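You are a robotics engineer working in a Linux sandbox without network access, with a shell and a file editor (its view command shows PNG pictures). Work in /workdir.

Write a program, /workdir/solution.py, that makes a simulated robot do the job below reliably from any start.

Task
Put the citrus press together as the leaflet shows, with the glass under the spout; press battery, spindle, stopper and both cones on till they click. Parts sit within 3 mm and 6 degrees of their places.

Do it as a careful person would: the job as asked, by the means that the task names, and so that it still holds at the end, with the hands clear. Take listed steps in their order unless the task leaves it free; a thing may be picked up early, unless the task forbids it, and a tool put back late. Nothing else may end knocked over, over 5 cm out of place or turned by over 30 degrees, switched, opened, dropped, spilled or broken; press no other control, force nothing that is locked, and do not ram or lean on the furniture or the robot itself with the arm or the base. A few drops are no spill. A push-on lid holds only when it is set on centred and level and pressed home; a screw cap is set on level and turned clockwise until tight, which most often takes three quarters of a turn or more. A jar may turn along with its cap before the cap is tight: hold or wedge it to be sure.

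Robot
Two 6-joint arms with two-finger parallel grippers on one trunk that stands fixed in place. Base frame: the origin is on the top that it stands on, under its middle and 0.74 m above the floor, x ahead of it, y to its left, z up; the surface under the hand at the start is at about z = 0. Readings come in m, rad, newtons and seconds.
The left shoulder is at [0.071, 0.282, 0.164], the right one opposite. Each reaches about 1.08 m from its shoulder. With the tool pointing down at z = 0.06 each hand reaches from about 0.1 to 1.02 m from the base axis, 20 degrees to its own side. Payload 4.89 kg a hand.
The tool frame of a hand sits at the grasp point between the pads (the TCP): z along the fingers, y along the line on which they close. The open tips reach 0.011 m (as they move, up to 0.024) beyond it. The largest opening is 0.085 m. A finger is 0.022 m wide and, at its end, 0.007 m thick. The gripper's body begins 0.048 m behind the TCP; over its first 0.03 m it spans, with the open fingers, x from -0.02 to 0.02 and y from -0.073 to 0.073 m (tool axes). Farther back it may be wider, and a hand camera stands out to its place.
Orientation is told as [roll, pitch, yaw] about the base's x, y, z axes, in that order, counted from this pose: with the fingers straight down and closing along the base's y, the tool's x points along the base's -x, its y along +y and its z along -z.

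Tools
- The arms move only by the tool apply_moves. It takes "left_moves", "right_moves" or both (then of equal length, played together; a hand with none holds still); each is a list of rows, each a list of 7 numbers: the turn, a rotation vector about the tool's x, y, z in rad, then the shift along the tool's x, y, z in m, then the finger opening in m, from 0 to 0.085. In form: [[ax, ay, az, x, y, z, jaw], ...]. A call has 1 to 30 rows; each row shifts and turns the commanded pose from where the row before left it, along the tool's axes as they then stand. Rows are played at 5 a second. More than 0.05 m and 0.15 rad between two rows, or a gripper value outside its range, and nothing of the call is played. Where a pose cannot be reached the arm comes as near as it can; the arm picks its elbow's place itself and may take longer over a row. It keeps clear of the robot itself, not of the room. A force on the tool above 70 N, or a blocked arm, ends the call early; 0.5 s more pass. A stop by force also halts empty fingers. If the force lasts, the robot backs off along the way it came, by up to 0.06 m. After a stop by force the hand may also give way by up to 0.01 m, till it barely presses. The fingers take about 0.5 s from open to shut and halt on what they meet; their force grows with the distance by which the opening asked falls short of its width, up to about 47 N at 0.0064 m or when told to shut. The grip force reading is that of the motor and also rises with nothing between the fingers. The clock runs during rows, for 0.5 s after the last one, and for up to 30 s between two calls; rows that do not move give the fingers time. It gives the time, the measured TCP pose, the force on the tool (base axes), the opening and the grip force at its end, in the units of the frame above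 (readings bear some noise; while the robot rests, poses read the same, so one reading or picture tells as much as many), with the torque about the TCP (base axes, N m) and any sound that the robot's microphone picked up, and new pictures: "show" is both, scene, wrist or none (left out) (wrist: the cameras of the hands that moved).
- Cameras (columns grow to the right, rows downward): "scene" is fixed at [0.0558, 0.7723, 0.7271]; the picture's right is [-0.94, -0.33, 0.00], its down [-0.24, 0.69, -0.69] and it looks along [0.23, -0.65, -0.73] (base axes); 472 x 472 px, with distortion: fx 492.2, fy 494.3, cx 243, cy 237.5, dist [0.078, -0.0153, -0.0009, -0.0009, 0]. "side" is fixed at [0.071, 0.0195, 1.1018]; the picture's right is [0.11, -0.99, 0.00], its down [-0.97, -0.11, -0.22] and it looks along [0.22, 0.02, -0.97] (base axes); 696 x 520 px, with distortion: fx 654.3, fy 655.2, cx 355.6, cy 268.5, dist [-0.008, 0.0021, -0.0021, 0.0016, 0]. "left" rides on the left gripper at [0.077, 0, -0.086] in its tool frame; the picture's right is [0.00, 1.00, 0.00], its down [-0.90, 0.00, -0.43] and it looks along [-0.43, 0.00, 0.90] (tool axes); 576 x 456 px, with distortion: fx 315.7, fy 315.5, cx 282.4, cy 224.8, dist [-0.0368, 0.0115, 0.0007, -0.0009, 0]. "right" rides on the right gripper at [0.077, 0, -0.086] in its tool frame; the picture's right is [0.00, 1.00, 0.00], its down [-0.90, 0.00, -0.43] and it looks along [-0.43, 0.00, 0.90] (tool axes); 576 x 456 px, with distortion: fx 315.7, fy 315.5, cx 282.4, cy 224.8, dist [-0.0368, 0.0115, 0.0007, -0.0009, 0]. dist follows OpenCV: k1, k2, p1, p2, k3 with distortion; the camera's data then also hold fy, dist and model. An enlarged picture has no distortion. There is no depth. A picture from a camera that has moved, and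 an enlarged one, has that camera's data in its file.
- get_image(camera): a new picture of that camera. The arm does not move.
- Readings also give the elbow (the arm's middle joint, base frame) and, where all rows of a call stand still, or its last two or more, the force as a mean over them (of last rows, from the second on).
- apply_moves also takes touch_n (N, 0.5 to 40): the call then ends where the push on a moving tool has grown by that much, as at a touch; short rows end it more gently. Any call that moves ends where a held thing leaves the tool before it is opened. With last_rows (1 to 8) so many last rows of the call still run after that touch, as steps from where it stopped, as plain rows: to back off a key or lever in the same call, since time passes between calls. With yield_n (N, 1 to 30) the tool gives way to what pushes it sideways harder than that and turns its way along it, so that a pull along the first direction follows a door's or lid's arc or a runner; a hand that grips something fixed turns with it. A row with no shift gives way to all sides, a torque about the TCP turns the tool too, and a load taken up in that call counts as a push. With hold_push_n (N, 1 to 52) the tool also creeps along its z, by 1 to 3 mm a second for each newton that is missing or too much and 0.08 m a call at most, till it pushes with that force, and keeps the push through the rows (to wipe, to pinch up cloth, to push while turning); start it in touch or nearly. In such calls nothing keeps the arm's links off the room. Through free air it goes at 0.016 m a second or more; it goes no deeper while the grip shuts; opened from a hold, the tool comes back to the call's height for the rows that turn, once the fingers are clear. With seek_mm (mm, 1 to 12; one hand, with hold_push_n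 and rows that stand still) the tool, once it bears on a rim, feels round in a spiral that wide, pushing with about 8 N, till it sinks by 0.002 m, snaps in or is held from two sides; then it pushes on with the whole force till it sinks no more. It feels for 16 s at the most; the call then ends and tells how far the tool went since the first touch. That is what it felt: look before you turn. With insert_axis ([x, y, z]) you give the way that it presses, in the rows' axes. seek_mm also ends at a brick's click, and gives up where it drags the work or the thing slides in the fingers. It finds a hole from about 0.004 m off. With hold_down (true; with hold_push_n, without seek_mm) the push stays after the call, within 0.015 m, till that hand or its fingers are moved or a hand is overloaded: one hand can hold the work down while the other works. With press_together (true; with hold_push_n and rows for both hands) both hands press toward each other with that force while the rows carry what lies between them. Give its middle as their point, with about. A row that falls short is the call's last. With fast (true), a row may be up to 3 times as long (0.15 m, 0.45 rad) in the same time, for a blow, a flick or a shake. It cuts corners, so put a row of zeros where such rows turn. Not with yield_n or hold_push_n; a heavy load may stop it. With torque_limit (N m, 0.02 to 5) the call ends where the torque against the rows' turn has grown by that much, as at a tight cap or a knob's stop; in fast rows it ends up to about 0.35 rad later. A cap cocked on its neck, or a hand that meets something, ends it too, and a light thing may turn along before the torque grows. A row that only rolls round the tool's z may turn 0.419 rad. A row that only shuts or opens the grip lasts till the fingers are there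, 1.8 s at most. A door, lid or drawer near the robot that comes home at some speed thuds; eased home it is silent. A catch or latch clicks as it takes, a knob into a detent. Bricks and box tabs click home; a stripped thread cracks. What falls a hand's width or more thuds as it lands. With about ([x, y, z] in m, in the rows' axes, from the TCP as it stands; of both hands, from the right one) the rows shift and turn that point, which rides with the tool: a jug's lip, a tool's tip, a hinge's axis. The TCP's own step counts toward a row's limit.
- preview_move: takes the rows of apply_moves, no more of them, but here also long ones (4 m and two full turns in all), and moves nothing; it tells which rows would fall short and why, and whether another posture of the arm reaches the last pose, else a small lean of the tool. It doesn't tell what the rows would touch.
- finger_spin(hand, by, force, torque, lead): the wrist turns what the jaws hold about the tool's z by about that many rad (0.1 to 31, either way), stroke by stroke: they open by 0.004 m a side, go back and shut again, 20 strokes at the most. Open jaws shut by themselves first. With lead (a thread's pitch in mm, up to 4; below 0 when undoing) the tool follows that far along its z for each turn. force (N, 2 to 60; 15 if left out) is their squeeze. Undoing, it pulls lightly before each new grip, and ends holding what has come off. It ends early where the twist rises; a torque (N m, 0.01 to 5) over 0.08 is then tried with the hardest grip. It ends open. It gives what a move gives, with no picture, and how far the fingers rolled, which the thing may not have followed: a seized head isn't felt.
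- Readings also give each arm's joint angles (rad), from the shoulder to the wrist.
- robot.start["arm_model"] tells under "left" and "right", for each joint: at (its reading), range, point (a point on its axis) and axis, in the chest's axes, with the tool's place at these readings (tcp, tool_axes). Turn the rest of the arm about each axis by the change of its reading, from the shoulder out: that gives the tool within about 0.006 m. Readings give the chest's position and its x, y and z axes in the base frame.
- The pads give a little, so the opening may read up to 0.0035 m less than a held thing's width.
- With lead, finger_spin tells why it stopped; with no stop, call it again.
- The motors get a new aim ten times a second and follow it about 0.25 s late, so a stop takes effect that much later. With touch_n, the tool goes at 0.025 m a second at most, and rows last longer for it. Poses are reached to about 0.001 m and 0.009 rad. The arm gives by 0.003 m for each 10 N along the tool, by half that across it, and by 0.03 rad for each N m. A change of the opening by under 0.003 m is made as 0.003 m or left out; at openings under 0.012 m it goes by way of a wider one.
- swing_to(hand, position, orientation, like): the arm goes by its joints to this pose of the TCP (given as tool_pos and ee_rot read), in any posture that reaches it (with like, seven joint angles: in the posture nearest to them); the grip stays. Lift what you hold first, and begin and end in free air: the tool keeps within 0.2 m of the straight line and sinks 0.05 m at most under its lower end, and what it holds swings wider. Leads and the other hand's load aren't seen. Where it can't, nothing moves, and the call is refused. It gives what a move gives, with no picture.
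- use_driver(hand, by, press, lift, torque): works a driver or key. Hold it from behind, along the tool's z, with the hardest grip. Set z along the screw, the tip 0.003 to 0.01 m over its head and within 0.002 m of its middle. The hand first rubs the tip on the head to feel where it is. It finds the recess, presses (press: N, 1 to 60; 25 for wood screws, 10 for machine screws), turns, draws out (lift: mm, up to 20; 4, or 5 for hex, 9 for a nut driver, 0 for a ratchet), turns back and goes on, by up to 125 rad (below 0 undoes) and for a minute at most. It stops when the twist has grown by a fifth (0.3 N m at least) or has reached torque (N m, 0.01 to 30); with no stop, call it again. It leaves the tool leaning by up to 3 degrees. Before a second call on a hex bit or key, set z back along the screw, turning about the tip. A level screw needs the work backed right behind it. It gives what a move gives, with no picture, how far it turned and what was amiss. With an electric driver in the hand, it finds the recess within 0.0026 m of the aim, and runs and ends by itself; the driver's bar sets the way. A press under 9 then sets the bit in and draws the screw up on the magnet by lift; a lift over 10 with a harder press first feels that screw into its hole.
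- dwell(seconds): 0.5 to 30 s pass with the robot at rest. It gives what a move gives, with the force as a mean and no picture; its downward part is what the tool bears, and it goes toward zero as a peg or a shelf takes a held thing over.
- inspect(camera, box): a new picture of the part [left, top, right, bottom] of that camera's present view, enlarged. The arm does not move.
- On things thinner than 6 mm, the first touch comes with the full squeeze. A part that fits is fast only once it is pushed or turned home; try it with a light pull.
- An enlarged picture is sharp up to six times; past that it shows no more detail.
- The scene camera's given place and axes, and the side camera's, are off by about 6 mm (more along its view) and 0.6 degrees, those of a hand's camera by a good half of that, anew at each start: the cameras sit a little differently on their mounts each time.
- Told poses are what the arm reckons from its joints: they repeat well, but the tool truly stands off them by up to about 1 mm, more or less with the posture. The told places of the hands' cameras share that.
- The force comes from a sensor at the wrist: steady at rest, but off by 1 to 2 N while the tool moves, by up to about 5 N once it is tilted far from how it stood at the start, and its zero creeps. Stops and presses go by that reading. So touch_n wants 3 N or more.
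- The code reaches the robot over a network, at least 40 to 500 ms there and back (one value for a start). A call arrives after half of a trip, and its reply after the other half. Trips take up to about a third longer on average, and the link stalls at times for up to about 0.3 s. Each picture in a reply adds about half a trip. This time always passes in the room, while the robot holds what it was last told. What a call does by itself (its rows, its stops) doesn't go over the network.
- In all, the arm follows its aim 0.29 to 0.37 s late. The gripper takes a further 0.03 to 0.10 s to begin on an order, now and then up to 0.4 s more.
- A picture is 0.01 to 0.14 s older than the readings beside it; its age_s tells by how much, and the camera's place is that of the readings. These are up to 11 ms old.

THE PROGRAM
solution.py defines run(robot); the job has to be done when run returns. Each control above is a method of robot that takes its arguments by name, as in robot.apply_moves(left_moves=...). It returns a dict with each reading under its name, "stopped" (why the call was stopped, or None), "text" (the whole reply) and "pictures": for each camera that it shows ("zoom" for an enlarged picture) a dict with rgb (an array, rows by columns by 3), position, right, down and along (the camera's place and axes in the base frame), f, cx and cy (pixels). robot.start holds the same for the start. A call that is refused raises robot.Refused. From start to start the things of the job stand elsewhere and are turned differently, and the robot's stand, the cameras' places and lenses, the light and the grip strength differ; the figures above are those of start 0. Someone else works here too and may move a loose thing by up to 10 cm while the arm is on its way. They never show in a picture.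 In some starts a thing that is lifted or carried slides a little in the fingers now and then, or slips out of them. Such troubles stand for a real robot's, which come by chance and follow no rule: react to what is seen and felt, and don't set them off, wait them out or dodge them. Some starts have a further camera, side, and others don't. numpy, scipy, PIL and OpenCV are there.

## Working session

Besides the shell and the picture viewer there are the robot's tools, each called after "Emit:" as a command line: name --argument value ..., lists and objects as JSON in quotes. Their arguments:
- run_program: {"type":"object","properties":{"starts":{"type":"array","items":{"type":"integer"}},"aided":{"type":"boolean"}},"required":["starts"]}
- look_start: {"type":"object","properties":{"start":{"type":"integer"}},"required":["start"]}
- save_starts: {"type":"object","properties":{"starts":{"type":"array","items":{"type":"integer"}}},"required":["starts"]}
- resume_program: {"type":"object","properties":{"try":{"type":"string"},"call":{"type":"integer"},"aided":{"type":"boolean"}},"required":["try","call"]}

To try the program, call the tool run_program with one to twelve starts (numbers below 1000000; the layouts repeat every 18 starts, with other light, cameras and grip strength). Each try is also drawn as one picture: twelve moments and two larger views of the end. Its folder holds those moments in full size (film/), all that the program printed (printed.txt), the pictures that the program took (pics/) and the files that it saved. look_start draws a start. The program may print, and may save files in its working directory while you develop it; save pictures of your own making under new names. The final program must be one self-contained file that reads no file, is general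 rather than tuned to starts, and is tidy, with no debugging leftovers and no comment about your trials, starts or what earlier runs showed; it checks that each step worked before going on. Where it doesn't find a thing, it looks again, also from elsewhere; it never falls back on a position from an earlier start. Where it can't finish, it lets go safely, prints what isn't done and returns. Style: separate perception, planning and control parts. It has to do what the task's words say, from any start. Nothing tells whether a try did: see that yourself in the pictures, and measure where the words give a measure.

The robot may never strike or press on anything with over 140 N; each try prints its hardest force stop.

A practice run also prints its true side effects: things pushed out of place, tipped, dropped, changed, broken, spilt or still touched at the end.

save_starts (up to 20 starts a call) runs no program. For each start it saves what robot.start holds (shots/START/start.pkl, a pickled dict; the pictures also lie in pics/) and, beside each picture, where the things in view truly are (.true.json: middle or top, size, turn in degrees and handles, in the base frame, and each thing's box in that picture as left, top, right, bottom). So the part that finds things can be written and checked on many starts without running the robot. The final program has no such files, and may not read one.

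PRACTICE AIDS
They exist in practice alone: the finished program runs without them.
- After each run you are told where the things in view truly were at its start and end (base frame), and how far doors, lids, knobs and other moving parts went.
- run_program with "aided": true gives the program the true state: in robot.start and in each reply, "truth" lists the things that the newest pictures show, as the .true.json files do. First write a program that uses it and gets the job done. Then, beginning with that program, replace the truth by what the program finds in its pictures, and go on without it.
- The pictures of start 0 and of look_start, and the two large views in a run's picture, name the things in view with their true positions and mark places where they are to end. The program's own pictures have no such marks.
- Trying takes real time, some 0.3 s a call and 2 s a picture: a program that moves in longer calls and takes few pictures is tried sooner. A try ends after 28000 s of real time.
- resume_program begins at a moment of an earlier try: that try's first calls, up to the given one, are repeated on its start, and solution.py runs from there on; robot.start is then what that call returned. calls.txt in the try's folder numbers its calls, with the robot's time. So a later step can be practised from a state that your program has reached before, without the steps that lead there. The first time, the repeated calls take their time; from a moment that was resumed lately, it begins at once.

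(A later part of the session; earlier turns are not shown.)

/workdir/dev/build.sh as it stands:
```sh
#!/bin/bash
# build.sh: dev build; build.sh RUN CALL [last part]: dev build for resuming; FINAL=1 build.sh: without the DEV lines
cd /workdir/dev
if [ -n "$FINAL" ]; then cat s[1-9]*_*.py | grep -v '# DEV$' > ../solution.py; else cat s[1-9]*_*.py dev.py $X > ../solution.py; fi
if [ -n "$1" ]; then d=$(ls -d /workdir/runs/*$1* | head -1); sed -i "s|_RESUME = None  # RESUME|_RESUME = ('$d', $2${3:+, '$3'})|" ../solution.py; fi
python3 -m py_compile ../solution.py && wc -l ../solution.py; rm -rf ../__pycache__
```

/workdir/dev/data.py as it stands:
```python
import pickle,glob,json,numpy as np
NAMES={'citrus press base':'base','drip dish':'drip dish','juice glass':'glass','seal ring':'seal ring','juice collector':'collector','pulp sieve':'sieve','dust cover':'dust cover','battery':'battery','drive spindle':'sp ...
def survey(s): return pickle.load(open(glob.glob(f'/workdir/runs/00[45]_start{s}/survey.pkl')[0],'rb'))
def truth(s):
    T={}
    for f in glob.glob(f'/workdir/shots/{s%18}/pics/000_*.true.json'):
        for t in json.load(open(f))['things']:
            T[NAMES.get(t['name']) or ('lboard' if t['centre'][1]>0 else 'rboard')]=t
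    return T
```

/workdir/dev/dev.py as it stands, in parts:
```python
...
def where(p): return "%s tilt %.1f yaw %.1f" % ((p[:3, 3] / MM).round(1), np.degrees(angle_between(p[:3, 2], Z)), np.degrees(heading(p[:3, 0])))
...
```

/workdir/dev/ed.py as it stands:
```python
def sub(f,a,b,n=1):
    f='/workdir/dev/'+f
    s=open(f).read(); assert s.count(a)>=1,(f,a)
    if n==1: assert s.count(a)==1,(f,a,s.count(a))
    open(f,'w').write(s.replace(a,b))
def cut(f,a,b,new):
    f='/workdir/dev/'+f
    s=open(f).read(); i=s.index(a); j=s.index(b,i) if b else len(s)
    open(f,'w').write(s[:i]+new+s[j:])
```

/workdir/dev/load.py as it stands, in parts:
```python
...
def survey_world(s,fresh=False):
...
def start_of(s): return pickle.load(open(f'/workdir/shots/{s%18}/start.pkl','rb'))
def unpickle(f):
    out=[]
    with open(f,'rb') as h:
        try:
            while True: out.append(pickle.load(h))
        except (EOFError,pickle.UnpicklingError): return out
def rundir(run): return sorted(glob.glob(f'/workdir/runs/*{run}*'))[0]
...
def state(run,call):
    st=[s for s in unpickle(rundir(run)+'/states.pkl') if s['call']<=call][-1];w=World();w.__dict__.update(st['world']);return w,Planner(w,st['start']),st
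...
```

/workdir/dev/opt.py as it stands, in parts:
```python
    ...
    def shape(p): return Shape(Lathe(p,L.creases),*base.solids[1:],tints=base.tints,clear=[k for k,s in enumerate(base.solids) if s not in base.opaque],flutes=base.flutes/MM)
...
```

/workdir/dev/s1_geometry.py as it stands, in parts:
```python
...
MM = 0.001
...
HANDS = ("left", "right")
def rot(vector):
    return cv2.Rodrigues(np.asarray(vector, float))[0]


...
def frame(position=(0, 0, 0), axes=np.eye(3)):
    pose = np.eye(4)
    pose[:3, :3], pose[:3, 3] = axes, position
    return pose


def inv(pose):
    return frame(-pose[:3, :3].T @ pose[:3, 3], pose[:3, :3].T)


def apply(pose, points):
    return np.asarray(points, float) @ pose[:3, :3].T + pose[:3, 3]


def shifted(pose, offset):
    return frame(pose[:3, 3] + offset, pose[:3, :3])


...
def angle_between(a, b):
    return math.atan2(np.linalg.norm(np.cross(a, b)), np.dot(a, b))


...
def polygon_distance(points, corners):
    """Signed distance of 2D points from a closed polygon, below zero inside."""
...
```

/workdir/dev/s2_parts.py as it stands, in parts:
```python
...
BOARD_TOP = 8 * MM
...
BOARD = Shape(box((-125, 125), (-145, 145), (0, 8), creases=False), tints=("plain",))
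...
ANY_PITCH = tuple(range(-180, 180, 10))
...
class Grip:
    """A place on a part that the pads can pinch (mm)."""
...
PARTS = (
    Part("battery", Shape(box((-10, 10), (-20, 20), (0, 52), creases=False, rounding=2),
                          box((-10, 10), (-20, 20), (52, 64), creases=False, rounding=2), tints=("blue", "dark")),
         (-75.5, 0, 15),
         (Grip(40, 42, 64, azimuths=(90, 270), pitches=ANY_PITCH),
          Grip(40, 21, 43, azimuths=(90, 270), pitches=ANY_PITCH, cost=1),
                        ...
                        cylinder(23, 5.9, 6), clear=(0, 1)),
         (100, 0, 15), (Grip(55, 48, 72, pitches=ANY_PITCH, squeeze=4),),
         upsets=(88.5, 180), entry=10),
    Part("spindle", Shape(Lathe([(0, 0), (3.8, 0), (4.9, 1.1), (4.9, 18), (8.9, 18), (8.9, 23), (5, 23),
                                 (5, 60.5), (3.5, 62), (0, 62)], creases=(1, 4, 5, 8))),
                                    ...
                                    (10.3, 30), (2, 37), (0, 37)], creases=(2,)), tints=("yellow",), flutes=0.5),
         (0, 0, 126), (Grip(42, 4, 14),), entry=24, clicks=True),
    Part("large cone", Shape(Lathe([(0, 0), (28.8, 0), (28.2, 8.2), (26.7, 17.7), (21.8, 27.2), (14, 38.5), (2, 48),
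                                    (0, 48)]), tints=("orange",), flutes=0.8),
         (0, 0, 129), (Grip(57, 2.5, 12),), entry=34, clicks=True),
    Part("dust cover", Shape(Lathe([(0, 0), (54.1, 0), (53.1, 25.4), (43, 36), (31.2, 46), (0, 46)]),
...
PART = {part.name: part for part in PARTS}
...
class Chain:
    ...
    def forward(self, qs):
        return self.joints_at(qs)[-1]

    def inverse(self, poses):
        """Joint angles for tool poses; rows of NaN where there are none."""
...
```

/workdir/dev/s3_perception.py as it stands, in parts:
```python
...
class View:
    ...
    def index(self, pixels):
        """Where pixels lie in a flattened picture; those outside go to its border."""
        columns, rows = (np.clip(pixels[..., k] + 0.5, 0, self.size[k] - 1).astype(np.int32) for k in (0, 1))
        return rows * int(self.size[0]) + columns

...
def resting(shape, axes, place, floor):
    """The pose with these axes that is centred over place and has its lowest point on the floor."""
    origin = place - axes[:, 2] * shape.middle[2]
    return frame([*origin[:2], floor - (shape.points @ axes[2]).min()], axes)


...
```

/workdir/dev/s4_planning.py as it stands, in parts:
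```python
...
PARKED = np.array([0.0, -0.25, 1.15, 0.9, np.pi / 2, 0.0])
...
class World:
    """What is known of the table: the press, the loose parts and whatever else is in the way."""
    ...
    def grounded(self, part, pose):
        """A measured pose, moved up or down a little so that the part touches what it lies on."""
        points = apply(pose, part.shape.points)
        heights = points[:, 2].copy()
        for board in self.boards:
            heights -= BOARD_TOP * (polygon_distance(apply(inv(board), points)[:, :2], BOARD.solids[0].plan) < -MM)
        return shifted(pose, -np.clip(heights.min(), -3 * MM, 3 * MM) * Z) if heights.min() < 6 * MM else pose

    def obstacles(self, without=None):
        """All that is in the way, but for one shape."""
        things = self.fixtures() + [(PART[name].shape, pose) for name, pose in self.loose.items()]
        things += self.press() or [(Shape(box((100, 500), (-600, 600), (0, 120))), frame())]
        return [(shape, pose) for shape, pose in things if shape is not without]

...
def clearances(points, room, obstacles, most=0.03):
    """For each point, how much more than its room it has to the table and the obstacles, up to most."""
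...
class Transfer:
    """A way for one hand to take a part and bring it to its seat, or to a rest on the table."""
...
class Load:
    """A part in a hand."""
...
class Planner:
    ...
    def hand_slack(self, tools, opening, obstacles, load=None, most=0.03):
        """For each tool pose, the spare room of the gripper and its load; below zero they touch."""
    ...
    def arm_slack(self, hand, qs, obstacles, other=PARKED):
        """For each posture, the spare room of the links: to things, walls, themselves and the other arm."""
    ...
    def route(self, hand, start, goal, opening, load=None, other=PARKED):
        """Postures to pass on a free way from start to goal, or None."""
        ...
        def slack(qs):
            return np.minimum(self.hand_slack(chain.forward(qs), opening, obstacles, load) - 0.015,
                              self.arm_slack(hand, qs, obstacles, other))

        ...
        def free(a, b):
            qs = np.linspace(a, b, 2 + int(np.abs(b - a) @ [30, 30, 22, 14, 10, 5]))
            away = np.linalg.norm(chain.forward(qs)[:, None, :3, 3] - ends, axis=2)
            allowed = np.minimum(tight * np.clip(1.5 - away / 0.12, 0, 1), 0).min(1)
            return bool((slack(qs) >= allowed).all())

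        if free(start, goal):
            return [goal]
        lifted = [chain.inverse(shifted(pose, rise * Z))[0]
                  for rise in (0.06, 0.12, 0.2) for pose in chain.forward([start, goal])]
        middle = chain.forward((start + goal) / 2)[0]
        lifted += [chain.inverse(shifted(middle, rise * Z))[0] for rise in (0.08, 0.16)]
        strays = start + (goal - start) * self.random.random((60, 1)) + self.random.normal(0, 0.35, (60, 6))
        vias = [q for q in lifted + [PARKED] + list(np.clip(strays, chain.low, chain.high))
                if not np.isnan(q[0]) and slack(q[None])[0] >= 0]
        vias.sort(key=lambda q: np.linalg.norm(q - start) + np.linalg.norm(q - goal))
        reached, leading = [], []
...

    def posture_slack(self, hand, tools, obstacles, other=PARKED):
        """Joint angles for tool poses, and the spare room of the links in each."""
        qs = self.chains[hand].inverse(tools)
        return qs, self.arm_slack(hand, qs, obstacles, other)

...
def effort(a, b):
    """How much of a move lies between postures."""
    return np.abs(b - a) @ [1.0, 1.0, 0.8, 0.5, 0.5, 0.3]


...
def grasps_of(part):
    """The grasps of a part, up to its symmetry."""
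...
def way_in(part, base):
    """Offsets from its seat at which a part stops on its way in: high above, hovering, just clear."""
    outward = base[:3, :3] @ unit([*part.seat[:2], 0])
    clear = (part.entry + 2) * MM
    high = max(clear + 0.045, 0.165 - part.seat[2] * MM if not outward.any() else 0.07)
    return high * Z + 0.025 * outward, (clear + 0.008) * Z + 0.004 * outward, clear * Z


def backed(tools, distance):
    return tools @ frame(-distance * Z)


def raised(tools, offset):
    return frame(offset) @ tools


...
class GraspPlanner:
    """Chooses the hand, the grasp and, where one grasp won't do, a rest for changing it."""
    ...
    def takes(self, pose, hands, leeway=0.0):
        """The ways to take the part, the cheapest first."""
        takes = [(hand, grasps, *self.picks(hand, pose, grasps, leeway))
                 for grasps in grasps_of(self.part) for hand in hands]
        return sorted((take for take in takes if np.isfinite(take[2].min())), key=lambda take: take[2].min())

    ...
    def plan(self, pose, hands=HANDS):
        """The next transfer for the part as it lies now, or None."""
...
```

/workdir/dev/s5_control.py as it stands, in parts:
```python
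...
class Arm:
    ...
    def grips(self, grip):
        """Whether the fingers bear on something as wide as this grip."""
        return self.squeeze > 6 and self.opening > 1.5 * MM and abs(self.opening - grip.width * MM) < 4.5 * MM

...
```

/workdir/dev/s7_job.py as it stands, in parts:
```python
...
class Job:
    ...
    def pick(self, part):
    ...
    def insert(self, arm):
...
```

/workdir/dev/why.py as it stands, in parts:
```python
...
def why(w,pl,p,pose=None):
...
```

```bash
cd /workdir/runs/026_start65 && sed -n '/===== glass/,$p' log.txt | head -50; grep -n "left the tool" trace.txt | cut -c1-250; ls *.jpg | tail -30 | head -14
```

```text
  99   201 ===== glass
  99   201 @
 106   219 close look 0.77 [ 455.5 -466.1    8.8] tilt 0.0 yaw -0.0 d[ 0.9  0.2 -0.4] r[-0. -0.  0.]
 106   219 plan right 0.6 w55 open 70 tilt 0/0 seat
 109   226 pre-grasp 0.76 d[-0.  -0.2 -0.1] r[-0. -0.  0.]
 113   233 SETBACK stopped in row 3 (right hand): the held thing left the tool; the commanded pose is now the measured one
 113   233 @
 123   252 search 0.44 [ 494.3 -464.7   26.1] tilt 88.1 yaw -0.3
 123   252 @
 129   283 close look 0.55 [ 494.5 -464.3   26.5] tilt 88.4 yaw -0.4 d[0.1 0.5 0.5] r[ 0.   0.3 -0.1]
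 129   283 SETBACK there is no way to take it
 129   283 @
 135   320 close look 0.60 [ 494.4 -463.9   26.7] tilt 88.5 yaw -0.4 d[-0.1  0.4  0.2] r[ 0.   0.  -0.1]
 135   320 SETBACK there is no way to take it
 135   320 @
 141   358 close look 0.61 [ 494.3 -463.9   26.7] tilt 88.4 yaw -0.3 d[-0.1 -0.  -0. ] r[ 0. -0. -0.]
 141   358 SETBACK there is no way to take it
 141   358 @
 147   395 close look 0.59 [ 494.4 -464.    26.7] tilt 88.3 yaw -0.2 d[ 0.1 -0.1 -0.1] r[ 0.  -0.1  0. ]
 147   395 SETBACK there is no way to take it
 147   395 @
 153   431 close look 0.59 [ 494.4 -464.    26.6] tilt 88.4 yaw -0.3 d[ 0.1 -0.  -0. ] r[-0.   0.1  0.1]
 153   431 SETBACK there is no way to take it
 153   431 @
 159   468 close look 0.58 [ 494.5 -464.2   26.6] tilt 88.3 yaw -0.3 d[ 0.1 -0.2 -0.1] r[ 0.  -0.1 -0. ]
 159   468 SETBACK there is no way to take it
 159   468 @
 165   505 close look 0.59 [ 494.5 -464.    26.5] tilt 88.3 yaw -0.2 d[-0.1  0.1 -0. ] r[ 0.  -0.  -0.1]
 165   505 SETBACK there is no way to take it
 165   505 @
 171   542 close look 0.59 [ 494.4 -464.    26.6] tilt 88.3 yaw -0.2 d[-0.1  0.   0. ] r[-0. -0.  0.]
 171   542 SETBACK there is no way to take it
 171   542 @
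 177   579 close look 0.60 [ 494.4 -464.4   26.4] tilt 88.4 yaw -0.3 d[-0.  -0.4 -0.1] r[-0.   0.1  0.1]
 177   579 SETBACK there is no way to take it
 178   612 real time 966.81
84:113 right 3 {} jaw 51.0 open 50.9 grip 0 pos [ 456.  -465.5  142.5] err [ 0.58  0.85 -0.84] F [-0.4  0.2 -0.3] {'stopped': 'stopped in row 3 (right hand): the held thing left the tool; the commanded pose is now the measured one'}
v007_76_drip_dish_look.jpg
v008_79_drip_dish_pre.jpg
v009_86_drip_dish_hover.jpg
v010_89_drip_dish_hover.jpg
v011_99_drip_dish_seated.jpg
v012_99_drip_dish_seated.jpg
v013_106_glass_look.jpg
v014_106_glass_look.jpg
v015_109_glass_pre.jpg
v016_123_glass_search.jpg
v017_123_glass_search.jpg
v018_123_glass_search.jpg
v019_129_glass_look.jpg
v020_129_glass_look.jpg
```

View /workdir/runs/026_start65/film.png

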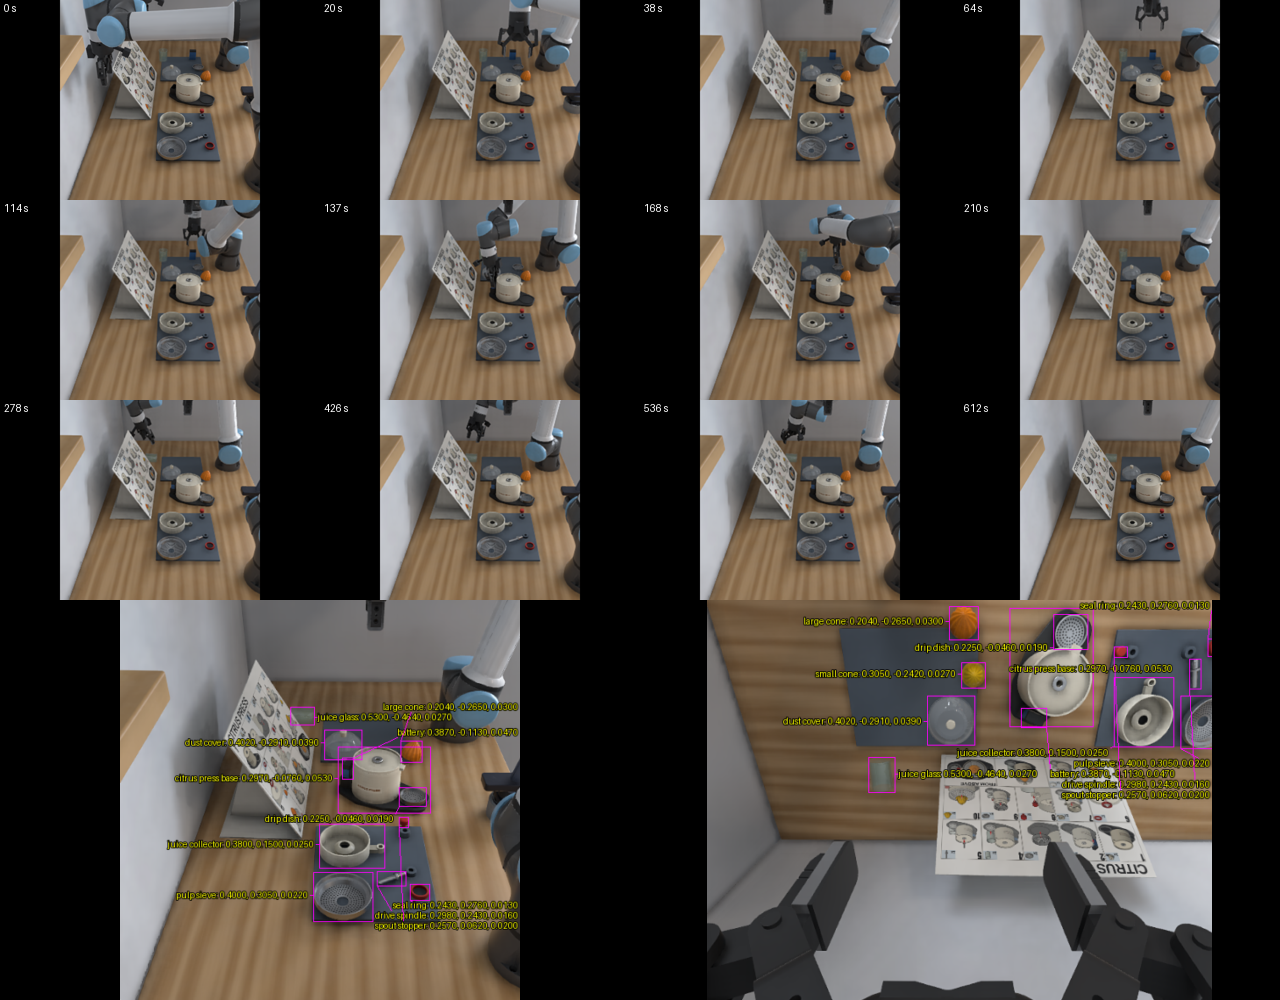

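```bash
cd /workdir/runs/026_start65 && sed -n '78,86p' trace.txt | cut -c1-220; cat ../../dev/why.py; sed -n '/def state/,/^def /p' ../../dev/load.py; cd ..; grep -h "SETBACK" 026_start6[0-4]/log.txt; grep -l "left the tool" */trace.txt; grep -h -B3 "left the tool" 02[0-4]*/trace.txt | cut -c1-170
```

```text
105 right 2 {} jaw 85.0 open 85.1 grip 0 pos [ 477.4 -426.4  161.5] err [-0.    0.39  0.34] F [0.6 1.  0.1] 
107 right 13 {} jaw 70.0 open 70.4 grip 0 pos [ 455.5 -466.8  121.3] err [ 0.04 -0.69 -0.17] F [-0.7  0.1  0. ] 
108 right 2 {} jaw 70.0 open 70.4 grip 0 pos [ 455.4 -467.1  121.2] err [-0.06 -0.99 -0.27] F [-0.7  0.4  0.1] 
110 right 9 {'touch_n': 6.0} jaw 70.0 open 70.1 grip 0 pos [ 455.6 -465.5   76. ] err [ 0.18  0.85 -0.34] F [-0.8  0.4  0.1] 
111 right 2 {} jaw 51.0 open 54.7 grip 19 pos [ 455.7 -465.4   76.1] err [ 0.28  0.95 -0.24] F [-0.6  0.7  0.5] 
112 right 3 {} jaw 51.0 open 54.7 grip 19 pos [ 455.7 -465.4   97.8] err [ 0.28  0.95 -0.54] F [-1.1  0.8 -1.2] 
113 right 3 {} jaw 51.0 open 50.9 grip 0 pos [ 456.  -465.5  142.5] err [ 0.58  0.85 -0.84] F [-0.4  0.2 -0.3] {'stopped': 'stopped in row 3 (right hand): the held thing left the tool; the commanded pose is now the measu
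114 right 3 {} jaw 51.0 open 50.9 grip 0 pos [ 430.8 -456.5  254.9] err [-0.12  0.67  0.01] F [-0.9  0.7 -0.6] 
115 right 2 {} jaw 51.0 open 50.9 grip 0 pos [ 431.  -456.6  254.8] err [ 0.08  0.57 -0.09] F [-0.6  0.7 -0.6] 
from load import *
def why(w,pl,p,pose=None):
    G=GraspPlanner(pl,p);pose=w.loose[p.name] if pose is None else pose;print(p.name,where(pose));lv=w.grounded(p,pose)
    mid=apply(lv,p.shape.middle)
    names={id(q.shape):q.name for q in PARTS};names.update({id(BOARD):'board',id(SOCKET):'socket',id(LEAFLET):'leaflet',id(BASE):'base',id(STAND):'stand'})
    print('  near:',[(names.get(id(s)),round(1000*s.distance(apply(inv(T),apply(lv,p.shape.points))).min())) for s,T in G.obstacles if s.distance(apply(inv(T),apply(lv,p.shape.points))).min()<0.05])
    for hand in HANDS:
        rows=[]
        for g in grasps_of(p):
            tools=(alike_poses(p,lv)@g.tools[:,None]);sh=tools.shape[:2];t=tools.reshape(-1,4,4)
            up=t[:,2,2]<-0.3
            arm=np.min([pl.posture_slack(hand,x,G.obstacles)[1] for x in (t,backed(t,APPROACH),lifted(t))],0)
            hs=np.min([pl.hand_slack(x,o,G.obstacles) for x,o in ((t,g.grip.width*MM),(t,(g.grip.width+g.grip.plays[-1])*MM),(backed(t,0.015),(g.grip.width+g.grip.plays[-1])*MM))],0)
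            rows+=[(a,h,g.grip.width,np.degrees(np.arccos(1-g.lean)),np.degrees(np.arccos(-x[2,2]))) for a,h,u,x in zip(arm,hs,up,t) if u]
        R=np.array(rows);R[:,:2]*=1000
        a=R[R[:,0]>=0];h=R[R[:,1]>=0]
        print('  ',hand,len(R),'arm ok',len(a),'best hand',a[a[:,1].argmax()] if len(a) else None,'| hand ok',len(h),'best arm',h[h[:,0].argmax()] if len(h) else None,'| both',((R[:,0]>=0)&(R[:,1]>=0)).sum())
if __name__=='__main__':
    for a in sys.argv[1:]:
        s,n=a.split(':');s=int(s);w=survey_world(s);pl=Planner(w,start_of(s));p=next(q for q in PARTS if q.name.startswith(n))
        for q in PARTS[:PARTS.index(p)]: del w.loose[q.name];w.fitted[q.name]=frame(np.array(q.seat)*MM)
        print(s,end=' ');why(w,pl,p)
def state(run,call):
    st=[s for s in unpickle(rundir(run)+'/states.pkl') if s['call']<=call][-1];w=World();w.__dict__.update(st['world']);return w,Planner(w,st['start']),st
def where(p): return "%s tilt %.1f yaw %.1f" % (p[:3, 3] / MM, np.degrees(angle_between(p[:3, 2], Z)), np.degrees(heading(p[:3, 0])))
  58   120 SETBACK there is no free way for the arm
  58   120 SETBACK there is no free way for the arm
  55   118 SETBACK it isn't where it was
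011_start29/trace.txt
014_start38/trace.txt
014_start42/trace.txt
024_start54/trace.txt
026_start65/trace.txt
118 right 2 {} jaw 81.0 open 81.2 grip 0 pos [ 250.6 -260.3   77.1] err [-0.29 -0.17  0.88] F [-0.2  1.   1.1] 
120 right 10 {'touch_n': 6.0} jaw 81.0 open 81.2 grip 0 pos [ 244.8 -260.    31.2] err [ 0.46  0.01 -0.55] F [-0.7  1.4  0.8] 
121 right 2 {} jaw 56.0 open 65.2 grip 51 pos [ 244.6 -260.    31.4] err [ 0.26  0.01 -0.35] F [-0.1  0.8  0.9] 
122 right 3 {} jaw 56.0 open 54.0 grip 0 pos [ 244.6 -259.7   53. ] err [ 0.26  0.31 -0.75] F [-0.7  0.6  0.5] {'stopped': 'stopped in row 3 (right hand): the held thing 
```

```bash
cd /workdir/runs && for d in 011_start29 014_start38 014_start42 024_start54 024_start55; do echo "== $d"; n=$(grep "left the tool" $d/trace.txt | head -1 | cut -d' ' -f1); grep "left the tool" $d/trace.txt | cut -c1-130; grep -E "=====|SETBACK|search" $d/log.txt | grep -B1 -A2 -E "left the tool|no longer|force on" | cut -c1-130; done; grep -c "slid" 0[12]*/log.txt | grep -v ":0"
```

```text
== 011_start29
45 right 6 {} jaw 32.0 open 31.6 grip 0 pos [243.2 274.6  47.7] err [-0.6 -1.  -7.3] F [-0.1 -0.3 -0.3] {'stopped': 'stopped in ro
== 014_start38
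252 left 2 {} jaw 0.0 open 0.0 grip 30 pos [238.6 162.4  42.6] err [ 0.41 -0.44  4.01] F [-0.1 -0.3  1.1] {'stopped': 'stopped in 
== 014_start42
299 left 3 {} jaw 28.0 open 28.7 grip 0 pos [307.7  12.3 190.8] err [-0.69  0.9   0.32] F [-0.2 -0.1 -1.2] {'stopped': 'stopped in
321 right 5 {} jaw 28.0 open 28.4 grip 0 pos [312.4  17.3 189.7] err [-0.35  0.04  0.28] F [-0.6  0.3  0.4] {'stopped': 'stopped i
346 right 10 {'touch_n': 6.0} jaw 28.0 open 28.1 grip 0 pos [308.4  11.8 158.8] err [-0.53  0.96 15.39] F [-0.4  0.1  0.1] {'stopp
370 left 5 {} jaw 28.0 open 25.7 grip 0 pos [305.7  18.6 187.6] err [-0.84  0.09  0.5 ] F [ 0.3  0.  -0.6] {'stopped': 'stopped in
392 right 5 {} jaw 28.0 open 26.7 grip 2 pos [304.4   7.9 188.6] err [-0.33  0.39 -0.64] F [-0.6 -0.2 -1.3] {'stopped': 'stopped i
 189   373 search 0.70 [149.2 197.6  -2.2] tilt 0.0 yaw -0.0
 206   399 SETBACK it is no longer in the hand
 215   411 search 0.10 [391.9 166.3   4.1] tilt 7.0 yaw 0.1
 215   411 SETBACK it isn't to be seen
 270   509 SETBACK it is no longer in the hand
 279   520 search 0.57 [133.8 156.9   6.6] tilt 0.0 yaw -0.0
 299   551 SETBACK it is no longer in the hand
 308   562 search 0.64 [309.5  12.8 101.4] tilt 9.9 yaw 157.6
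 321   594 SETBACK stopped in row 5 (right hand): the held thing left the tool; the commanded pose is now the measured one
 330   605 search 0.63 [305.9   9.6 104.1] tilt 12.1 yaw 157.1
 348   632 SETBACK it met something on its way in
 357   644 search 0.64 [307.9  13.6 104.1] tilt 11.8 yaw 0.5
 370   672 SETBACK stopped in row 5 (left hand): the held thing left the tool; the commanded pose is now the measured one
 379   684 search 0.68 [307.8   9.8 100.8] tilt 9.6 yaw 157.0
 392   714 SETBACK stopped in row 5 (right hand): the held thing left the tool; the commanded pose is now the measured one
 401   727 search 0.62 [309.2   9.7 104.1] tilt 11.4 yaw 0.3
 419   762 SETBACK it has slid in the fingers
== 024_start54
122 right 3 {} jaw 56.0 open 54.0 grip 0 pos [ 244.6 -259.7   53. ] err [ 0.26  0.31 -0.75] F [-0.7  0.6  0.5] {'stopped': 'stoppe
 110   231 ===== drip dish
 122   253 SETBACK stopped in row 3 (right hand): the held thing left the tool; the commanded pose is now the measured one
 132   271 search 0.69 [ 242.4 -259.8    7.5] tilt 0.0 yaw 0.0
 161   312 ===== glass
== 024_start55
  96   213 SETBACK it has slid in the fingers
 101   219 SETBACK it is no longer in the hand
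 110   234 search 0.72 [248.1  18.   12.5] tilt 0.2 yaw -168.3
 116   250 ===== glass
014_start42/log.txt:1
014_start44/log.txt:1
019_start47/log.txt:1
024_start54/log.txt:1
024_start55/log.txt:1
024_start56/log.txt:2
024_start58/log.txt:5
```

```bash
cd /workdir/dev && cat > /tmp/g65.py <<'E'
import sys; sys.path.insert(0,'/workdir/dev')
from why import *
w,pl,st=state('026_start65',129)
print(w.far_end,w.right_end,where(w.leaflet))
why(w,pl,PART['glass'])
G=GraspPlanner(pl,PART['glass']);lv=w.grounded(PART['glass'],w.loose['glass'])
for t in G.takes(lv,HANDS): print(t[0],round(np.degrees(np.arccos(1-t[1].lean))),t[2].min())
E
./r /tmp/g65.py
```

```text
0.68 -0.7378419208085861 [ 491.8  -105.07    4.31] tilt 90.0 yaw -1.2
glass [ 494.46 -464.26   26.52] tilt 88.4 yaw -0.4
  near: [('board', 30)]
   left 2176 arm ok 76 best hand [ 28.95  12.81  55.   130.    43.76] | hand ok 878 best arm [ 30.     4.71  55.   120.    34.65] | both 60
   right 2176 arm ok 558 best hand [30.   23.33 55.   90.    1.55] | hand ok 878 best arm [30.    7.1  55.   80.   17.14] | both 349
right 80 0.2837193484904441
right 90 0.29004798614169114
right 100 0.3531615965424166
right 100 0.4367004362932787
right 110 0.4677538220299978
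right 110 0.5490370704377897
right 90 0.5786408520476832
right 120 0.6354295589189322
right 120 0.715039704158531
right 130 0.8922452347749672
right 130 0.9709180531996571
left 120 1.1787266609574203
left 120 1.219309724931148
left 130 1.383552615445103
left 130 1.424195379778933
left 110 2.6434105523091733
left 110 2.6829318580084434
right 140 5.526847517237825
```

```bash
cd /workdir/runs && for d in 024_start54 024_start55 024_start56 024_start58; do echo "== $d"; grep -E "=====|SETBACK|in hand" $d/log.txt | grep -B2 -E "slid" | grep -v "^--" | cut -c1-110; done; sed -n '/===== batt/,/===== drip/p' 026_start62/log.txt | cut -c1-130
```

```text
== 024_start54
 234   465 ===== seal ring
 252   504 in hand 0.40 109 d[-1.7  0.4  0.7] r[-3.  11.6  6.9]
 254   506 SETBACK it has slid in the fingers
== 024_start55
  91   207 SETBACK it met something on its way in
  94   210 in hand 0.25 220 d[ 6.5  1.1 10.8] r[ 1.3 11.7 -0.5]
  96   213 SETBACK it has slid in the fingers
== 024_start56
 196   438 ===== seal ring
 213   476 in hand 0.78 91 d[ 4.1 -0.4 -2.6] r[ 3.9 -4.   6.5]
 215   479 SETBACK it has slid in the fingers
 220   493 SETBACK there is no way on with this grasp
 236   525 in hand 0.77 89 d[ 4.   0.3 -3.6] r[-5.3 -4.8 -9.1]
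 238   528 SETBACK it has slid in the fingers
== 024_start58
 109   216 ===== drip dish
 127   252 in hand 0.69 222 d[-0.4  3.  -0.5] r[ 0.3  0.2 -0. ]
 129   254 SETBACK it has slid in the fingers
 227   442 ===== spindle
 244   489 in hand 0.46 75 d[-3.5  4.   1. ] r[-0.8 -0.6  4. ]
 246   491 SETBACK it has slid in the fingers
 258   507 ===== seal ring
 274   540 in hand 0.86 55 d[ 0.6  4.4 -1.6] r[ 0.  13.1  0. ]
 276   542 SETBACK it has slid in the fingers
 332   628 ===== stopper
 349   663 in hand 0.69 56 d[-2.4  2.3  2.6] r[ 1.1 -3.3  0.1]
 351   666 SETBACK it has slid in the fingers
 362   683 ===== sieve
 378   709 in hand 0.63 221 d[-0.8  3.2  0.7] r[ 0.4 -0.3  0. ]
 380   712 SETBACK it has slid in the fingers
   4     7 ===== battery
   4     7 @
   9    12 pads 0.89 d[-0.2  1.  -2.4] r[ 0.  0. -0.]
  24    34 align 0.68 d[ 0.5 -1.4  2.7] r[-0.1 -0.3 -0.2]
  30    43 pads 0.87 d[ 3.  -1.4  1.2] r[-0.2  0.   0.1]
  45    66 align 0.62 d[-2.7  1.4 -1. ] r[ 0.3 -0.2 -0.3]
  45    66 base 0.60 [311.2  86.2  -0.2] tilt 0.0 yaw -90.0
  45    66 small cone 0.66 [ 222.4 -143.8    7.9] tilt 0.0 yaw 0.0
  45    66 large cone 0.73 [ 365.3 -241.7    7.8] tilt 0.0 yaw 0.0
  45    66 battery 0.46 [ 200.  -360.9   17.8] tilt 90.0 yaw 49.3
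  45    66 seal ring 0.67 [232.6 411.    6.5] tilt 0.0 yaw 0.0
  45    66 stopper 0.76 [431.1 178.6  -0.7] tilt 0.0 yaw -0.0
  45    66 collector 0.71 [394.2 302.8   7.6] tilt 0.0 yaw 179.1
  45    66 sieve 0.65 [445.  466.3   7.3] tilt 0.0 yaw 0.0
  45    66 drip dish 0.55 [ 268.2 -251.8    8.2] tilt 0.0 yaw 0.0
  45    66 dust cover 0.73 [ 402.3 -140.8    8. ] tilt 0.0 yaw 0.0
  45    66 spindle 0.50 [242.5 512.   16.3] tilt 96.0 yaw 87.7
  45    66 glass 0.51 [ 462.  -336.9    7. ] tilt 0.0 yaw 0.0
  45    66 @
  51   105 close look 0.67 [ 200.3 -361.2   18.3] tilt 90.0 yaw 49.5 d[ 0.2 -0.3  0.4] r[ 0.  -0.   0.2]
  51   105 plan right 4.0 w40 open 55 tilt 50/40 seat
  54   113 pre-grasp 0.66 d[-0.   0.4 -0.3] r[ 0.   0.  -0.2]
  58   120 @
  58   120 SETBACK there is no free way for the arm
  58   120 @
  58   120 new plan right 3.2 w40 open 55 tilt 50/40 seat
  58   120 SETBACK there is no free way for the arm
  58   120 @
  58   120 new plan right 4.7 w40 open 55 tilt 50/40 seat
  61   132 in hand 0.72 75 d[2.5 0.2 1.2] r[ 0.   1.6 -0.2]
  61   132 base 0.63 129 d[0.5 0.3 0.3] r[ 0.   0.  -0.2]
  64   135 in hand 0.78 75 d[ 0.6  0.1 -0.2] r[-0.   1.3  0.1]
  64   135 base 0.65 199 d[-0.2 -0.2 -0.2] r[0.  0.  0.1]
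  66   138 touch at [ 0.53 -0.22 28.36] force [ 0.7 -2.5 -2.7]
  67   140 firmer at [ 0.33 -0.02 28.26] force [ 0.7 -2.1 -2.7]
  68   145 seek at [-0.67  1.08  4.36] False
  69   147 press 15 at [-0.67  0.98  2.56] force [ 0.7 -2.1 -9.7] False
  70   150 press 25 at [-0.37  1.28 -0.84] force [ 1.5 -1.8 -3.7] True
  72   152 ===== drip dish
```

```bash
cd /workdir/dev && cat > /tmp/r62.py <<'E'
import sys; sys.path.insert(0,'/workdir/dev')
from load import *
sts=[s for s in unpickle(rundir('026_start62')+'/states.pkl') if s['call']==58]
for st in sts:
    w=World();w.__dict__.update(st['world']);pl=Planner(w,st['start'])
    l=st['arms']['right']['load'];p=PART[l['name']];t=Transfer(**{**l['transfer'],'grip':p.grips[l['transfer']['grip']]});load=Load(p,l['in_tool'],t,l['planned'])
    q0=np.delete(np.array(st['reply']['right_joint angles']),2);qo=np.delete(np.array(st['reply']['left_joint angles']),2)
    goal=raised(t.place,way_in(p,w.base)[0]);q1=pl.chains['right'].inverse(goal)[0];ob=w.obstacles()
    print(q0,q1,pl.arm_slack('right',np.array([q0,q1]),ob,qo)*1000,pl.hand_slack(pl.chains['right'].forward([q0,q1]),0.04,ob,load)*1000)
    t0=time.time();print([pl.route('right',q0,q1,0.04,load,qo) is not None for _ in range(4)],time.time()-t0)
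    qs=np.linspace(q0,q1,12);print(pl.arm_slack('right',qs,ob,qo)*1000,pl.hand_slack(pl.chains['right'].forward(qs),0.04,ob,load)*1000)
E
./r /tmp/r62.py
```

```text
[ 0.39  0.14  2.2   1.53  1.93 -0.32] [1.09 0.9  0.73 0.99 1.87 2.76] [30. 30.] [30.   29.74]
[False, False, True, True] 5.807086944580078
[30. 30. 30. 30. 30. 30. 30. 30. 30. 30. 30. 30.] [ 30.    30.    30.    30.    30.    30.    30.    17.05 -12.51 -12.29  -8.22  29.74]
[ 0.39  0.14  2.2   1.53  1.93 -0.32] [1.09 0.9  0.73 0.99 1.87 2.76] [30. 30.] [30.   29.74]
[False, False, True, True] 5.6860198974609375
[30. 30. 30. 30. 30. 30. 30. 30. 30. 30. 30. 30.] [ 30.    30.    30.    30.    30.    30.    30.    17.05 -12.51 -12.29  -8.22  29.74]
[ 0.39  0.14  2.2   1.53  1.93 -0.32] [1.09 0.9  0.73 0.99 1.87 2.76] [30. 30.] [30.   29.85]
[False, False, True, True] 5.8095011711120605
[30. 30. 30. 30. 30. 30. 30. 30. 30. 30. 30. 30.] [ 30.    30.    30.    30.    30.    30.    30.    16.91 -12.48 -12.23  -8.19  29.85]
```

```bash
cd /workdir/dev && cp s[1-7]_*.py old/ && cat > /tmp/e1.py <<'E'
import sys; sys.path.insert(0,'/workdir/dev')
from ed import *
cut('s4_planning.py','''        lifted = [chain.inverse(shifted(pose, rise * Z))[0]''','''    def posture_slack''','''        poses = chain.forward([start, goal, (start + goal) / 2])
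        vias = [*chain.inverse([raised(poses, rise * Z) for rise in (0.06, 0.12, 0.2)] + [backed(poses, 0.1)]),
                PARKED, np.r_[start[:3], goal[3:]], np.r_[goal[:3], start[3:]]]
        for spread in (0.35, 0.25, 0.6):
            strays = start + (goal - start) * self.random.random((50, 1)) + self.random.normal(0, spread, (50, 6))
            vias += list(np.clip(strays, chain.low, chain.high))
        vias = [q for q in vias if not np.isnan(q[0])]
        vias[:60] = sorted(vias[:60], key=lambda q: np.linalg.norm(q - start) + np.linalg.norm(q - goal))
        trees = [[start]], [[goal]]             # the free ways found so far, from either end
        for via in (q for q in vias if slack(q[None])[0] >= 0.004):
            nearest = [tree[:1] + sorted(tree[1:], key=lambda way: effort(way[-1], via))[:3] for tree in trees]
            there, back = (next((way + [via] for way in ways if free(way[-1], via)), None) for ways in nearest)
            if there and back:
                return there[1:] + back[-2::-1]
            for tree, way in zip(trees, (there, back)):
                tree += [way] if way else []
        return None

''')
sub('s2_parts.py','''(100, 0, 15), (Grip(55, 48, 72, pitches=ANY_PITCH, squeeze=4),),
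         upsets=(88.5, 180), entry=10),''','''(100, 0, 15), (Grip(55, 48, 72, pitches=ANY_PITCH, squeeze=4),
                        Grip(54, 26, 50, pitches=ANY_PITCH, squeeze=4, cost=1)),
         upsets=(88.5, 180), stopovers=(0, 88.5), entry=10),''')
sub('s2_parts.py','''(0, 0, 126), (Grip(42, 4, 14),), entry=24''','''(0, 0, 126), (Grip(42, 4, 14, pitches=ANY_PITCH),), upsets=(115, 129), entry=24''')
sub('s2_parts.py','''(0, 0, 129), (Grip(57, 2.5, 12),), entry=34''','''(0, 0, 129), (Grip(57, 2.5, 12, pitches=ANY_PITCH),), upsets=(125,), entry=34''')
E
cat ed.py; python3 /tmp/e1.py && sed -n '/def route/,/def posture_slack/p' s4_planning.py | tail -26 && ./r /tmp/r62.py | grep True
cat > t5.py <<'E'
from load import *
# t5.py part tilt starts...: recovery plans for a part lying at a tilt near where it stood
p=next(q for q in PARTS if q.name.startswith(sys.argv[1]));tilt=float(sys.argv[2]);R=np.random.default_rng(1)
for s in map(int,sys.argv[3:]):
    w=survey_world(s);pl=Planner(w,start_of(s))
    for q in PARTS[:PARTS.index(p)]: del w.loose[q.name];w.fitted[q.name]=frame(np.array(q.seat)*MM)
    home=w.loose.pop(p.name)[:3,3]
    while True:
        a=R.uniform(0,6.3);place=home+R.uniform(0.02,0.08)*np.array([np.cos(a),np.sin(a),0])
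        pose=resting(p.shape,rot(a*Z)@rot(np.radians(tilt)*Y),place,0);pts=apply(pose,p.shape.points)
        on=[polygon_distance(apply(inv(b),pts)[:,:2],BOARD.solids[0].plan) for b in w.boards]
        if any(o.max()<0.01 for o in on): pose=shifted(pose,BOARD_TOP*Z)
        if clearances(apply(pose,p.shape.points),np.zeros(len(pts))-0.0005,w.obstacles()).min()>0: break
    w.loose[p.name]=pose;o='';t0=time.time();w0=where(pose)
    for k in range(5):
        t=GraspPlanner(pl,p).plan(pose)
        o+='NONE' if t is None else '%s%.1f w%d %d/%d'%(t.hand[0],t.cost,t.grip.width,np.degrees(np.arccos(min(1,-t.pick[2,2]))),np.degrees(np.arccos(min(1,-t.place[2,2]))))
        if t is None or t.rest is None: break
        pose=t.rest;o+='>(%d)'%np.degrees(angle_between(pose[:3,2],Z))
    print(s,w0,o,'%.0fs'%(time.time()-t0),flush=True)
E
(./r t5.py glass 88.5 18 19 20 21 22 23 24 25 26 27 28 29 > /tmp/a.txt 2>&1 &); ./r t5.py glass 180 18 19 20; ./r t5.py small 115 18 19 20;  ./r t5.py large 125 18 19 20; cat /tmp/a.txt
```

```text
def sub(f,a,b,n=1):
    f='/workdir/dev/'+f
    s=open(f).read(); assert s.count(a)>=1,(f,a)
    if n==1: assert s.count(a)==1,(f,a,s.count(a))
    open(f,'w').write(s.replace(a,b))
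def cut(f,a,b,new):
    f='/workdir/dev/'+f
    s=open(f).read(); i=s.index(a); j=s.index(b,i) if b else len(s)
    open(f,'w').write(s[:i]+new+s[j:])
            qs = np.linspace(a, b, 2 + int(np.abs(b - a) @ [30, 30, 22, 14, 10, 5]))
            away = np.linalg.norm(chain.forward(qs)[:, None, :3, 3] - ends, axis=2)
            allowed = np.minimum(tight * np.clip(1.5 - away / 0.12, 0, 1), 0).min(1)
            return bool((slack(qs) >= allowed).all())

        if free(start, goal):
            return [goal]
        poses = chain.forward([start, goal, (start + goal) / 2])
        vias = [*chain.inverse([raised(poses, rise * Z) for rise in (0.06, 0.12, 0.2)] + [backed(poses, 0.1)]),
                PARKED, np.r_[start[:3], goal[3:]], np.r_[goal[:3], start[3:]]]
        for spread in (0.35, 0.25, 0.6):
            strays = start + (goal - start) * self.random.random((50, 1)) + self.random.normal(0, spread, (50, 6))
            vias += list(np.clip(strays, chain.low, chain.high))
        vias = [q for q in vias if not np.isnan(q[0])]
        vias[:60] = sorted(vias[:60], key=lambda q: np.linalg.norm(q - start) + np.linalg.norm(q - goal))
        trees = [[start]], [[goal]]             # the free ways found so far, from either end
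        for via in (q for q in vias if slack(q[None])[0] >= 0.004):
            nearest = [tree[:1] + sorted(tree[1:], key=lambda way: effort(way[-1], via))[:3] for tree in trees]
            there, back = (next((way + [via] for way in ways if free(way[-1], via)), None) for ways in nearest)
            if there and back:
                return there[1:] + back[-2::-1]
            for tree, way in zip(trees, (there, back)):
                tree += [way] if way else []
        return None

    def posture_slack(self, hand, tools, obstacles, other=PARKED):
[True, True, True, True] 3.978813409805298
[True, True, True, True] 4.045106887817383
[True, True, True, True] 4.016867637634277
18 [ 363.97 -311.28   79.6 ] tilt 180.0 yaw 4.7 l7.2 w54 50/41>(88)r4.2 w55 18/70 31s
19 [ 403.81 -333.13   79.6 ] tilt 180.0 yaw -67.4 r5.0 w55 40/51>(88)r3.2 w55 40/50 35s
20 [ 336.49 -498.95   79.6 ] tilt 180.0 yaw 18.4 r5.5 w55 50/43>(88)r2.6 w55 38/50 34s
18 [ 153.84 -155.74   24.45] tilt 115.0 yaw 4.7 NONE 3s
19 [ 276.14 -142.26   32.45] tilt 115.0 yaw -128.0 NONE 4s
20 [ 250.29 -278.6    32.45] tilt 115.0 yaw -67.4 NONE 5s
18 [ 294.97 -338.04   41.55] tilt 125.0 yaw 4.7 NONE 13s
19 [ 435.81 -275.62   41.55] tilt 125.0 yaw 18.4 NONE 13s
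20 [ 360.07 -438.31   41.55] tilt 125.0 yaw 92.0 NONE 12s
18 [ 437.04 -296.02   33.99] tilt 88.5 yaw 112.6 r2.8 w55 28/59 14s
19 [ 405.94 -347.5    33.99] tilt 88.5 yaw 119.0 r2.8 w55 38/50 11s
20 [ 362.62 -485.84   33.99] tilt 88.5 yaw 48.4 r4.4 w55 31/59 11s
21 [ 403.   -440.     33.99] tilt 88.5 yaw 175.1 r4.8 w55 31/8>(88)r1.9 w55 48/40 34s
22 [ 442.4  -468.14   25.99] tilt 88.5 yaw -12.9 r3.0 w55 18/70 13s
23 [ 450.56 -536.17   33.99] tilt 88.5 yaw -164.6 r3.6 w55 40/50 11s
24 [ 404.9  -384.87   33.99] tilt 88.5 yaw -173.7 r3.3 w55 1/1>(88)l2.7 w55 38/50 28s
25 [ 469.93 -485.16   25.99] tilt 88.5 yaw 14.3 r2.7 w55 8/8>(88)r2.1 w55 48/40 27s
```

```bash
cd /workdir/dev && cat > /tmp/c1.py <<'E'
import sys; sys.path.insert(0,'/workdir/dev')
from why import *
for n,tilt in (('small cone',115),('large cone',125)):
    p=PART[n];w=survey_world(19);pl=Planner(w,start_of(19));w.loose={}
    print(n,[(round(np.degrees(np.arccos(1-g.lean))),round(g.costs.min(),1)) for g in grasps_of(p)][::2])
    pose=resting(p.shape,rot(3.0*Z)@rot(np.radians(tilt)*Y),np.array([0.36,-0.3,0]),BOARD_TOP);w.loose[n]=pose
    G=GraspPlanner(pl,p);tk=G.takes(pose,HANDS)
    print([(t[0],round(np.degrees(np.arccos(1-t[1].lean))),round(t[2].min(),1)) for t in tk])
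    t=G.plan(pose);print(t and t.cost)
E
./r /tmp/c1.py; cat /tmp/a.txt | tail -4
```

```text
small cone [(0, np.float64(0.1)), (10, np.float64(0.6)), (20, np.float64(1.1)), (30, np.float64(1.8)), (90, np.float64(0.0))]
[('left', 90, np.float64(0.9)), ('left', 90, np.float64(1.0)), ('right', 90, np.float64(1.2)), ('right', 90, np.float64(1.3))]
None
large cone [(10, np.float64(0.0)), (0, np.float64(0.1)), (20, np.float64(0.0)), (30, np.float64(0.0)), (40, np.float64(0.0)), (50, np.float64(0.0)), (60, np.float64(0.0)), (70, np.float64(0.0)), (80, np.float64(0.0)), (90, np.float64(0.0)), (100, np.float64(0.0)), (110, np.float64(0.0)), (120, np.float64(0.0)), (130, np.float64(0.0)), (140, np.float64(0.0)), (150, np.float64(0.0)), (160, np.float64(0.0)), (170, np.float64(0.0))]
[('right', 130, np.float64(0.2)), ('right', 120, np.float64(0.2)), ('right', 140, np.float64(0.3)), ('right', 150, np.float64(0.3)), ('left', 130, np.float64(0.4)), ('left', 120, np.float64(0.4)), ('left', 130, np.float64(0.4)), ('left', 120, np.float64(0.4)), ('left', 140, np.float64(0.4)), ('left', 140, np.float64(0.5)), ('right', 160, np.float64(0.5)), ('left', 150, np.float64(0.5)), ('left', 150, np.float64(0.6)), ('right', 170, np.float64(0.6)), ('right', 130, np.float64(0.6)), ('right', 110, np.float64(0.7)), ('right', 140, np.float64(0.7)), ('left', 110, np.float64(0.7)), ('right', 120, np.float64(0.7)), ('left', 110, np.float64(0.7)), ('right', 150, np.float64(0.7)), ('right', 110, np.float64(0.7)), ('right', 160, np.float64(0.8)), ('left', 100, np.float64(0.9)), ('left', 160, np.float64(0.9)), ('left', 100, np.float64(0.9)), ('right', 100, np.float64(1.0)), ('right', 170, np.float64(1.0)), ('left', 160, np.float64(1.0)), ('right', 100, np.float64(1.1)), ('left', 90, np.float64(1.2)), ('left',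 90, np.float64(1.3)), ('right', 90, np.float64(2.1)), ('right', 90, np.float64(2.2)), ('right', 80, np.float64(2.8)), ('right', 80, np.float64(2.8))]
None
24 [ 404.9  -384.87   33.99] tilt 88.5 yaw -173.7 r3.3 w55 1/1>(88)l2.7 w55 38/50 28s
25 [ 469.93 -485.16   25.99] tilt 88.5 yaw 14.3 r2.7 w55 8/8>(88)r2.1 w55 48/40 27s
26 [ 433.68 -338.62   33.99] tilt 88.5 yaw -175.6 l3.5 w55 18/70 16s
27 [ 449.35 -418.58   33.99] tilt 88.5 yaw -121.6 r3.1 w55 38/50 11s
```

```bash
cd /workdir/dev && cat > /tmp/e2.py <<'E'
import sys; sys.path.insert(0,'/workdir/dev')
from ed import *
sub('s2_parts.py','''(Grip(42, 4, 14, pitches=ANY_PITCH),), upsets=(115, 129), entry=24''','''(Grip(42, 4, 14),), entry=24''')
sub('s2_parts.py','''(Grip(57, 2.5, 12, pitches=ANY_PITCH),), upsets=(125,), entry=34''','''(Grip(57, 2.5, 12),), entry=34''')
E
python3 /tmp/e2.py; ./build.sh 026_start65 129 spindle
```

```text
2311 ../solution.py
```

Emit:
resume_program --try "026_start65" --call 129

```text
start 65: the program ran to its end; ended at 620 s after 145 calls; force stops 0; side effects: none; picture: runs/027_start65/film.png
truly, at the start (base frame, m): citrus press base middle [0.297, -0.076, 0.053], turned 158.0 degrees; drip dish middle [0.243, -0.37, 0.015], turned -127.0 degrees; juice glass middle [0.455, -0.466, 0.044], turned 130.0 degrees; seal ring middle [0.243, 0.276, 0.013], turned 138.0 degrees; juice collector middle [0.38, 0.15, 0.025], turned -179.0 degrees; pulp sieve middle [0.4, 0.305, 0.022], turned -108.0 degrees; dust cover middle [0.402, -0.291, 0.039], turned -90.0 degrees; battery middle [0.27, -0.489, 0.04], turned -90.0 degrees; drive spindle middle [0.298, 0.243, 0.016], turned 23.0 degrees; spout stopper middle [0.257, 0.062, 0.02], turned -90.0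 degrees; small cone middle [0.305, -0.242, 0.027], turned 92.0 degrees; large cone middle [0.204, -0.265, 0.03], turned -136.0 degrees; citrus press leaflet middle [0.587, -0.107, 0.133], turned -91.0 degrees; citrus press parts board middle [0.34, -0.377, 0.004], turned -90.0 degrees; citrus press parts board middle [0.338, 0.204, 0.011], turned -89.0 degrees
truly, at the end (base frame, m): citrus press base middle [0.297, -0.076, 0.053], turned 158.0 degrees; drip dish middle [0.225, -0.046, 0.019], turned 10.0 degrees; juice glass middle [0.224, -0.046, 0.051], turned 48.0 degrees; seal ring middle [0.243, 0.276, 0.013], turned 138.0 degrees; juice collector middle [0.38, 0.149, 0.025], turned -179.0 degrees; pulp sieve middle [0.4, 0.305, 0.022], turned -108.0 degrees; dust cover middle [0.402, -0.291, 0.039], turned -90.0 degrees; battery middle [0.387, -0.113, 0.047], turned -22.0 degrees; drive spindle middle [0.317, -0.084, 0.119], turned -132.0 degrees; spout stopper middle [0.257, 0.061, 0.02], turned -90.0 degrees; small cone middle [0.305, -0.242, 0.027], turned 92.0 degrees; large cone middle [0.204, -0.265, 0.03], turned -136.0 degrees
glass: it sits askew
glass: it has slid in the fingers
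spindle: stopped in row 14 (left hand): the held thing left the tool; the commanded pose is now the
The press is put together.
```

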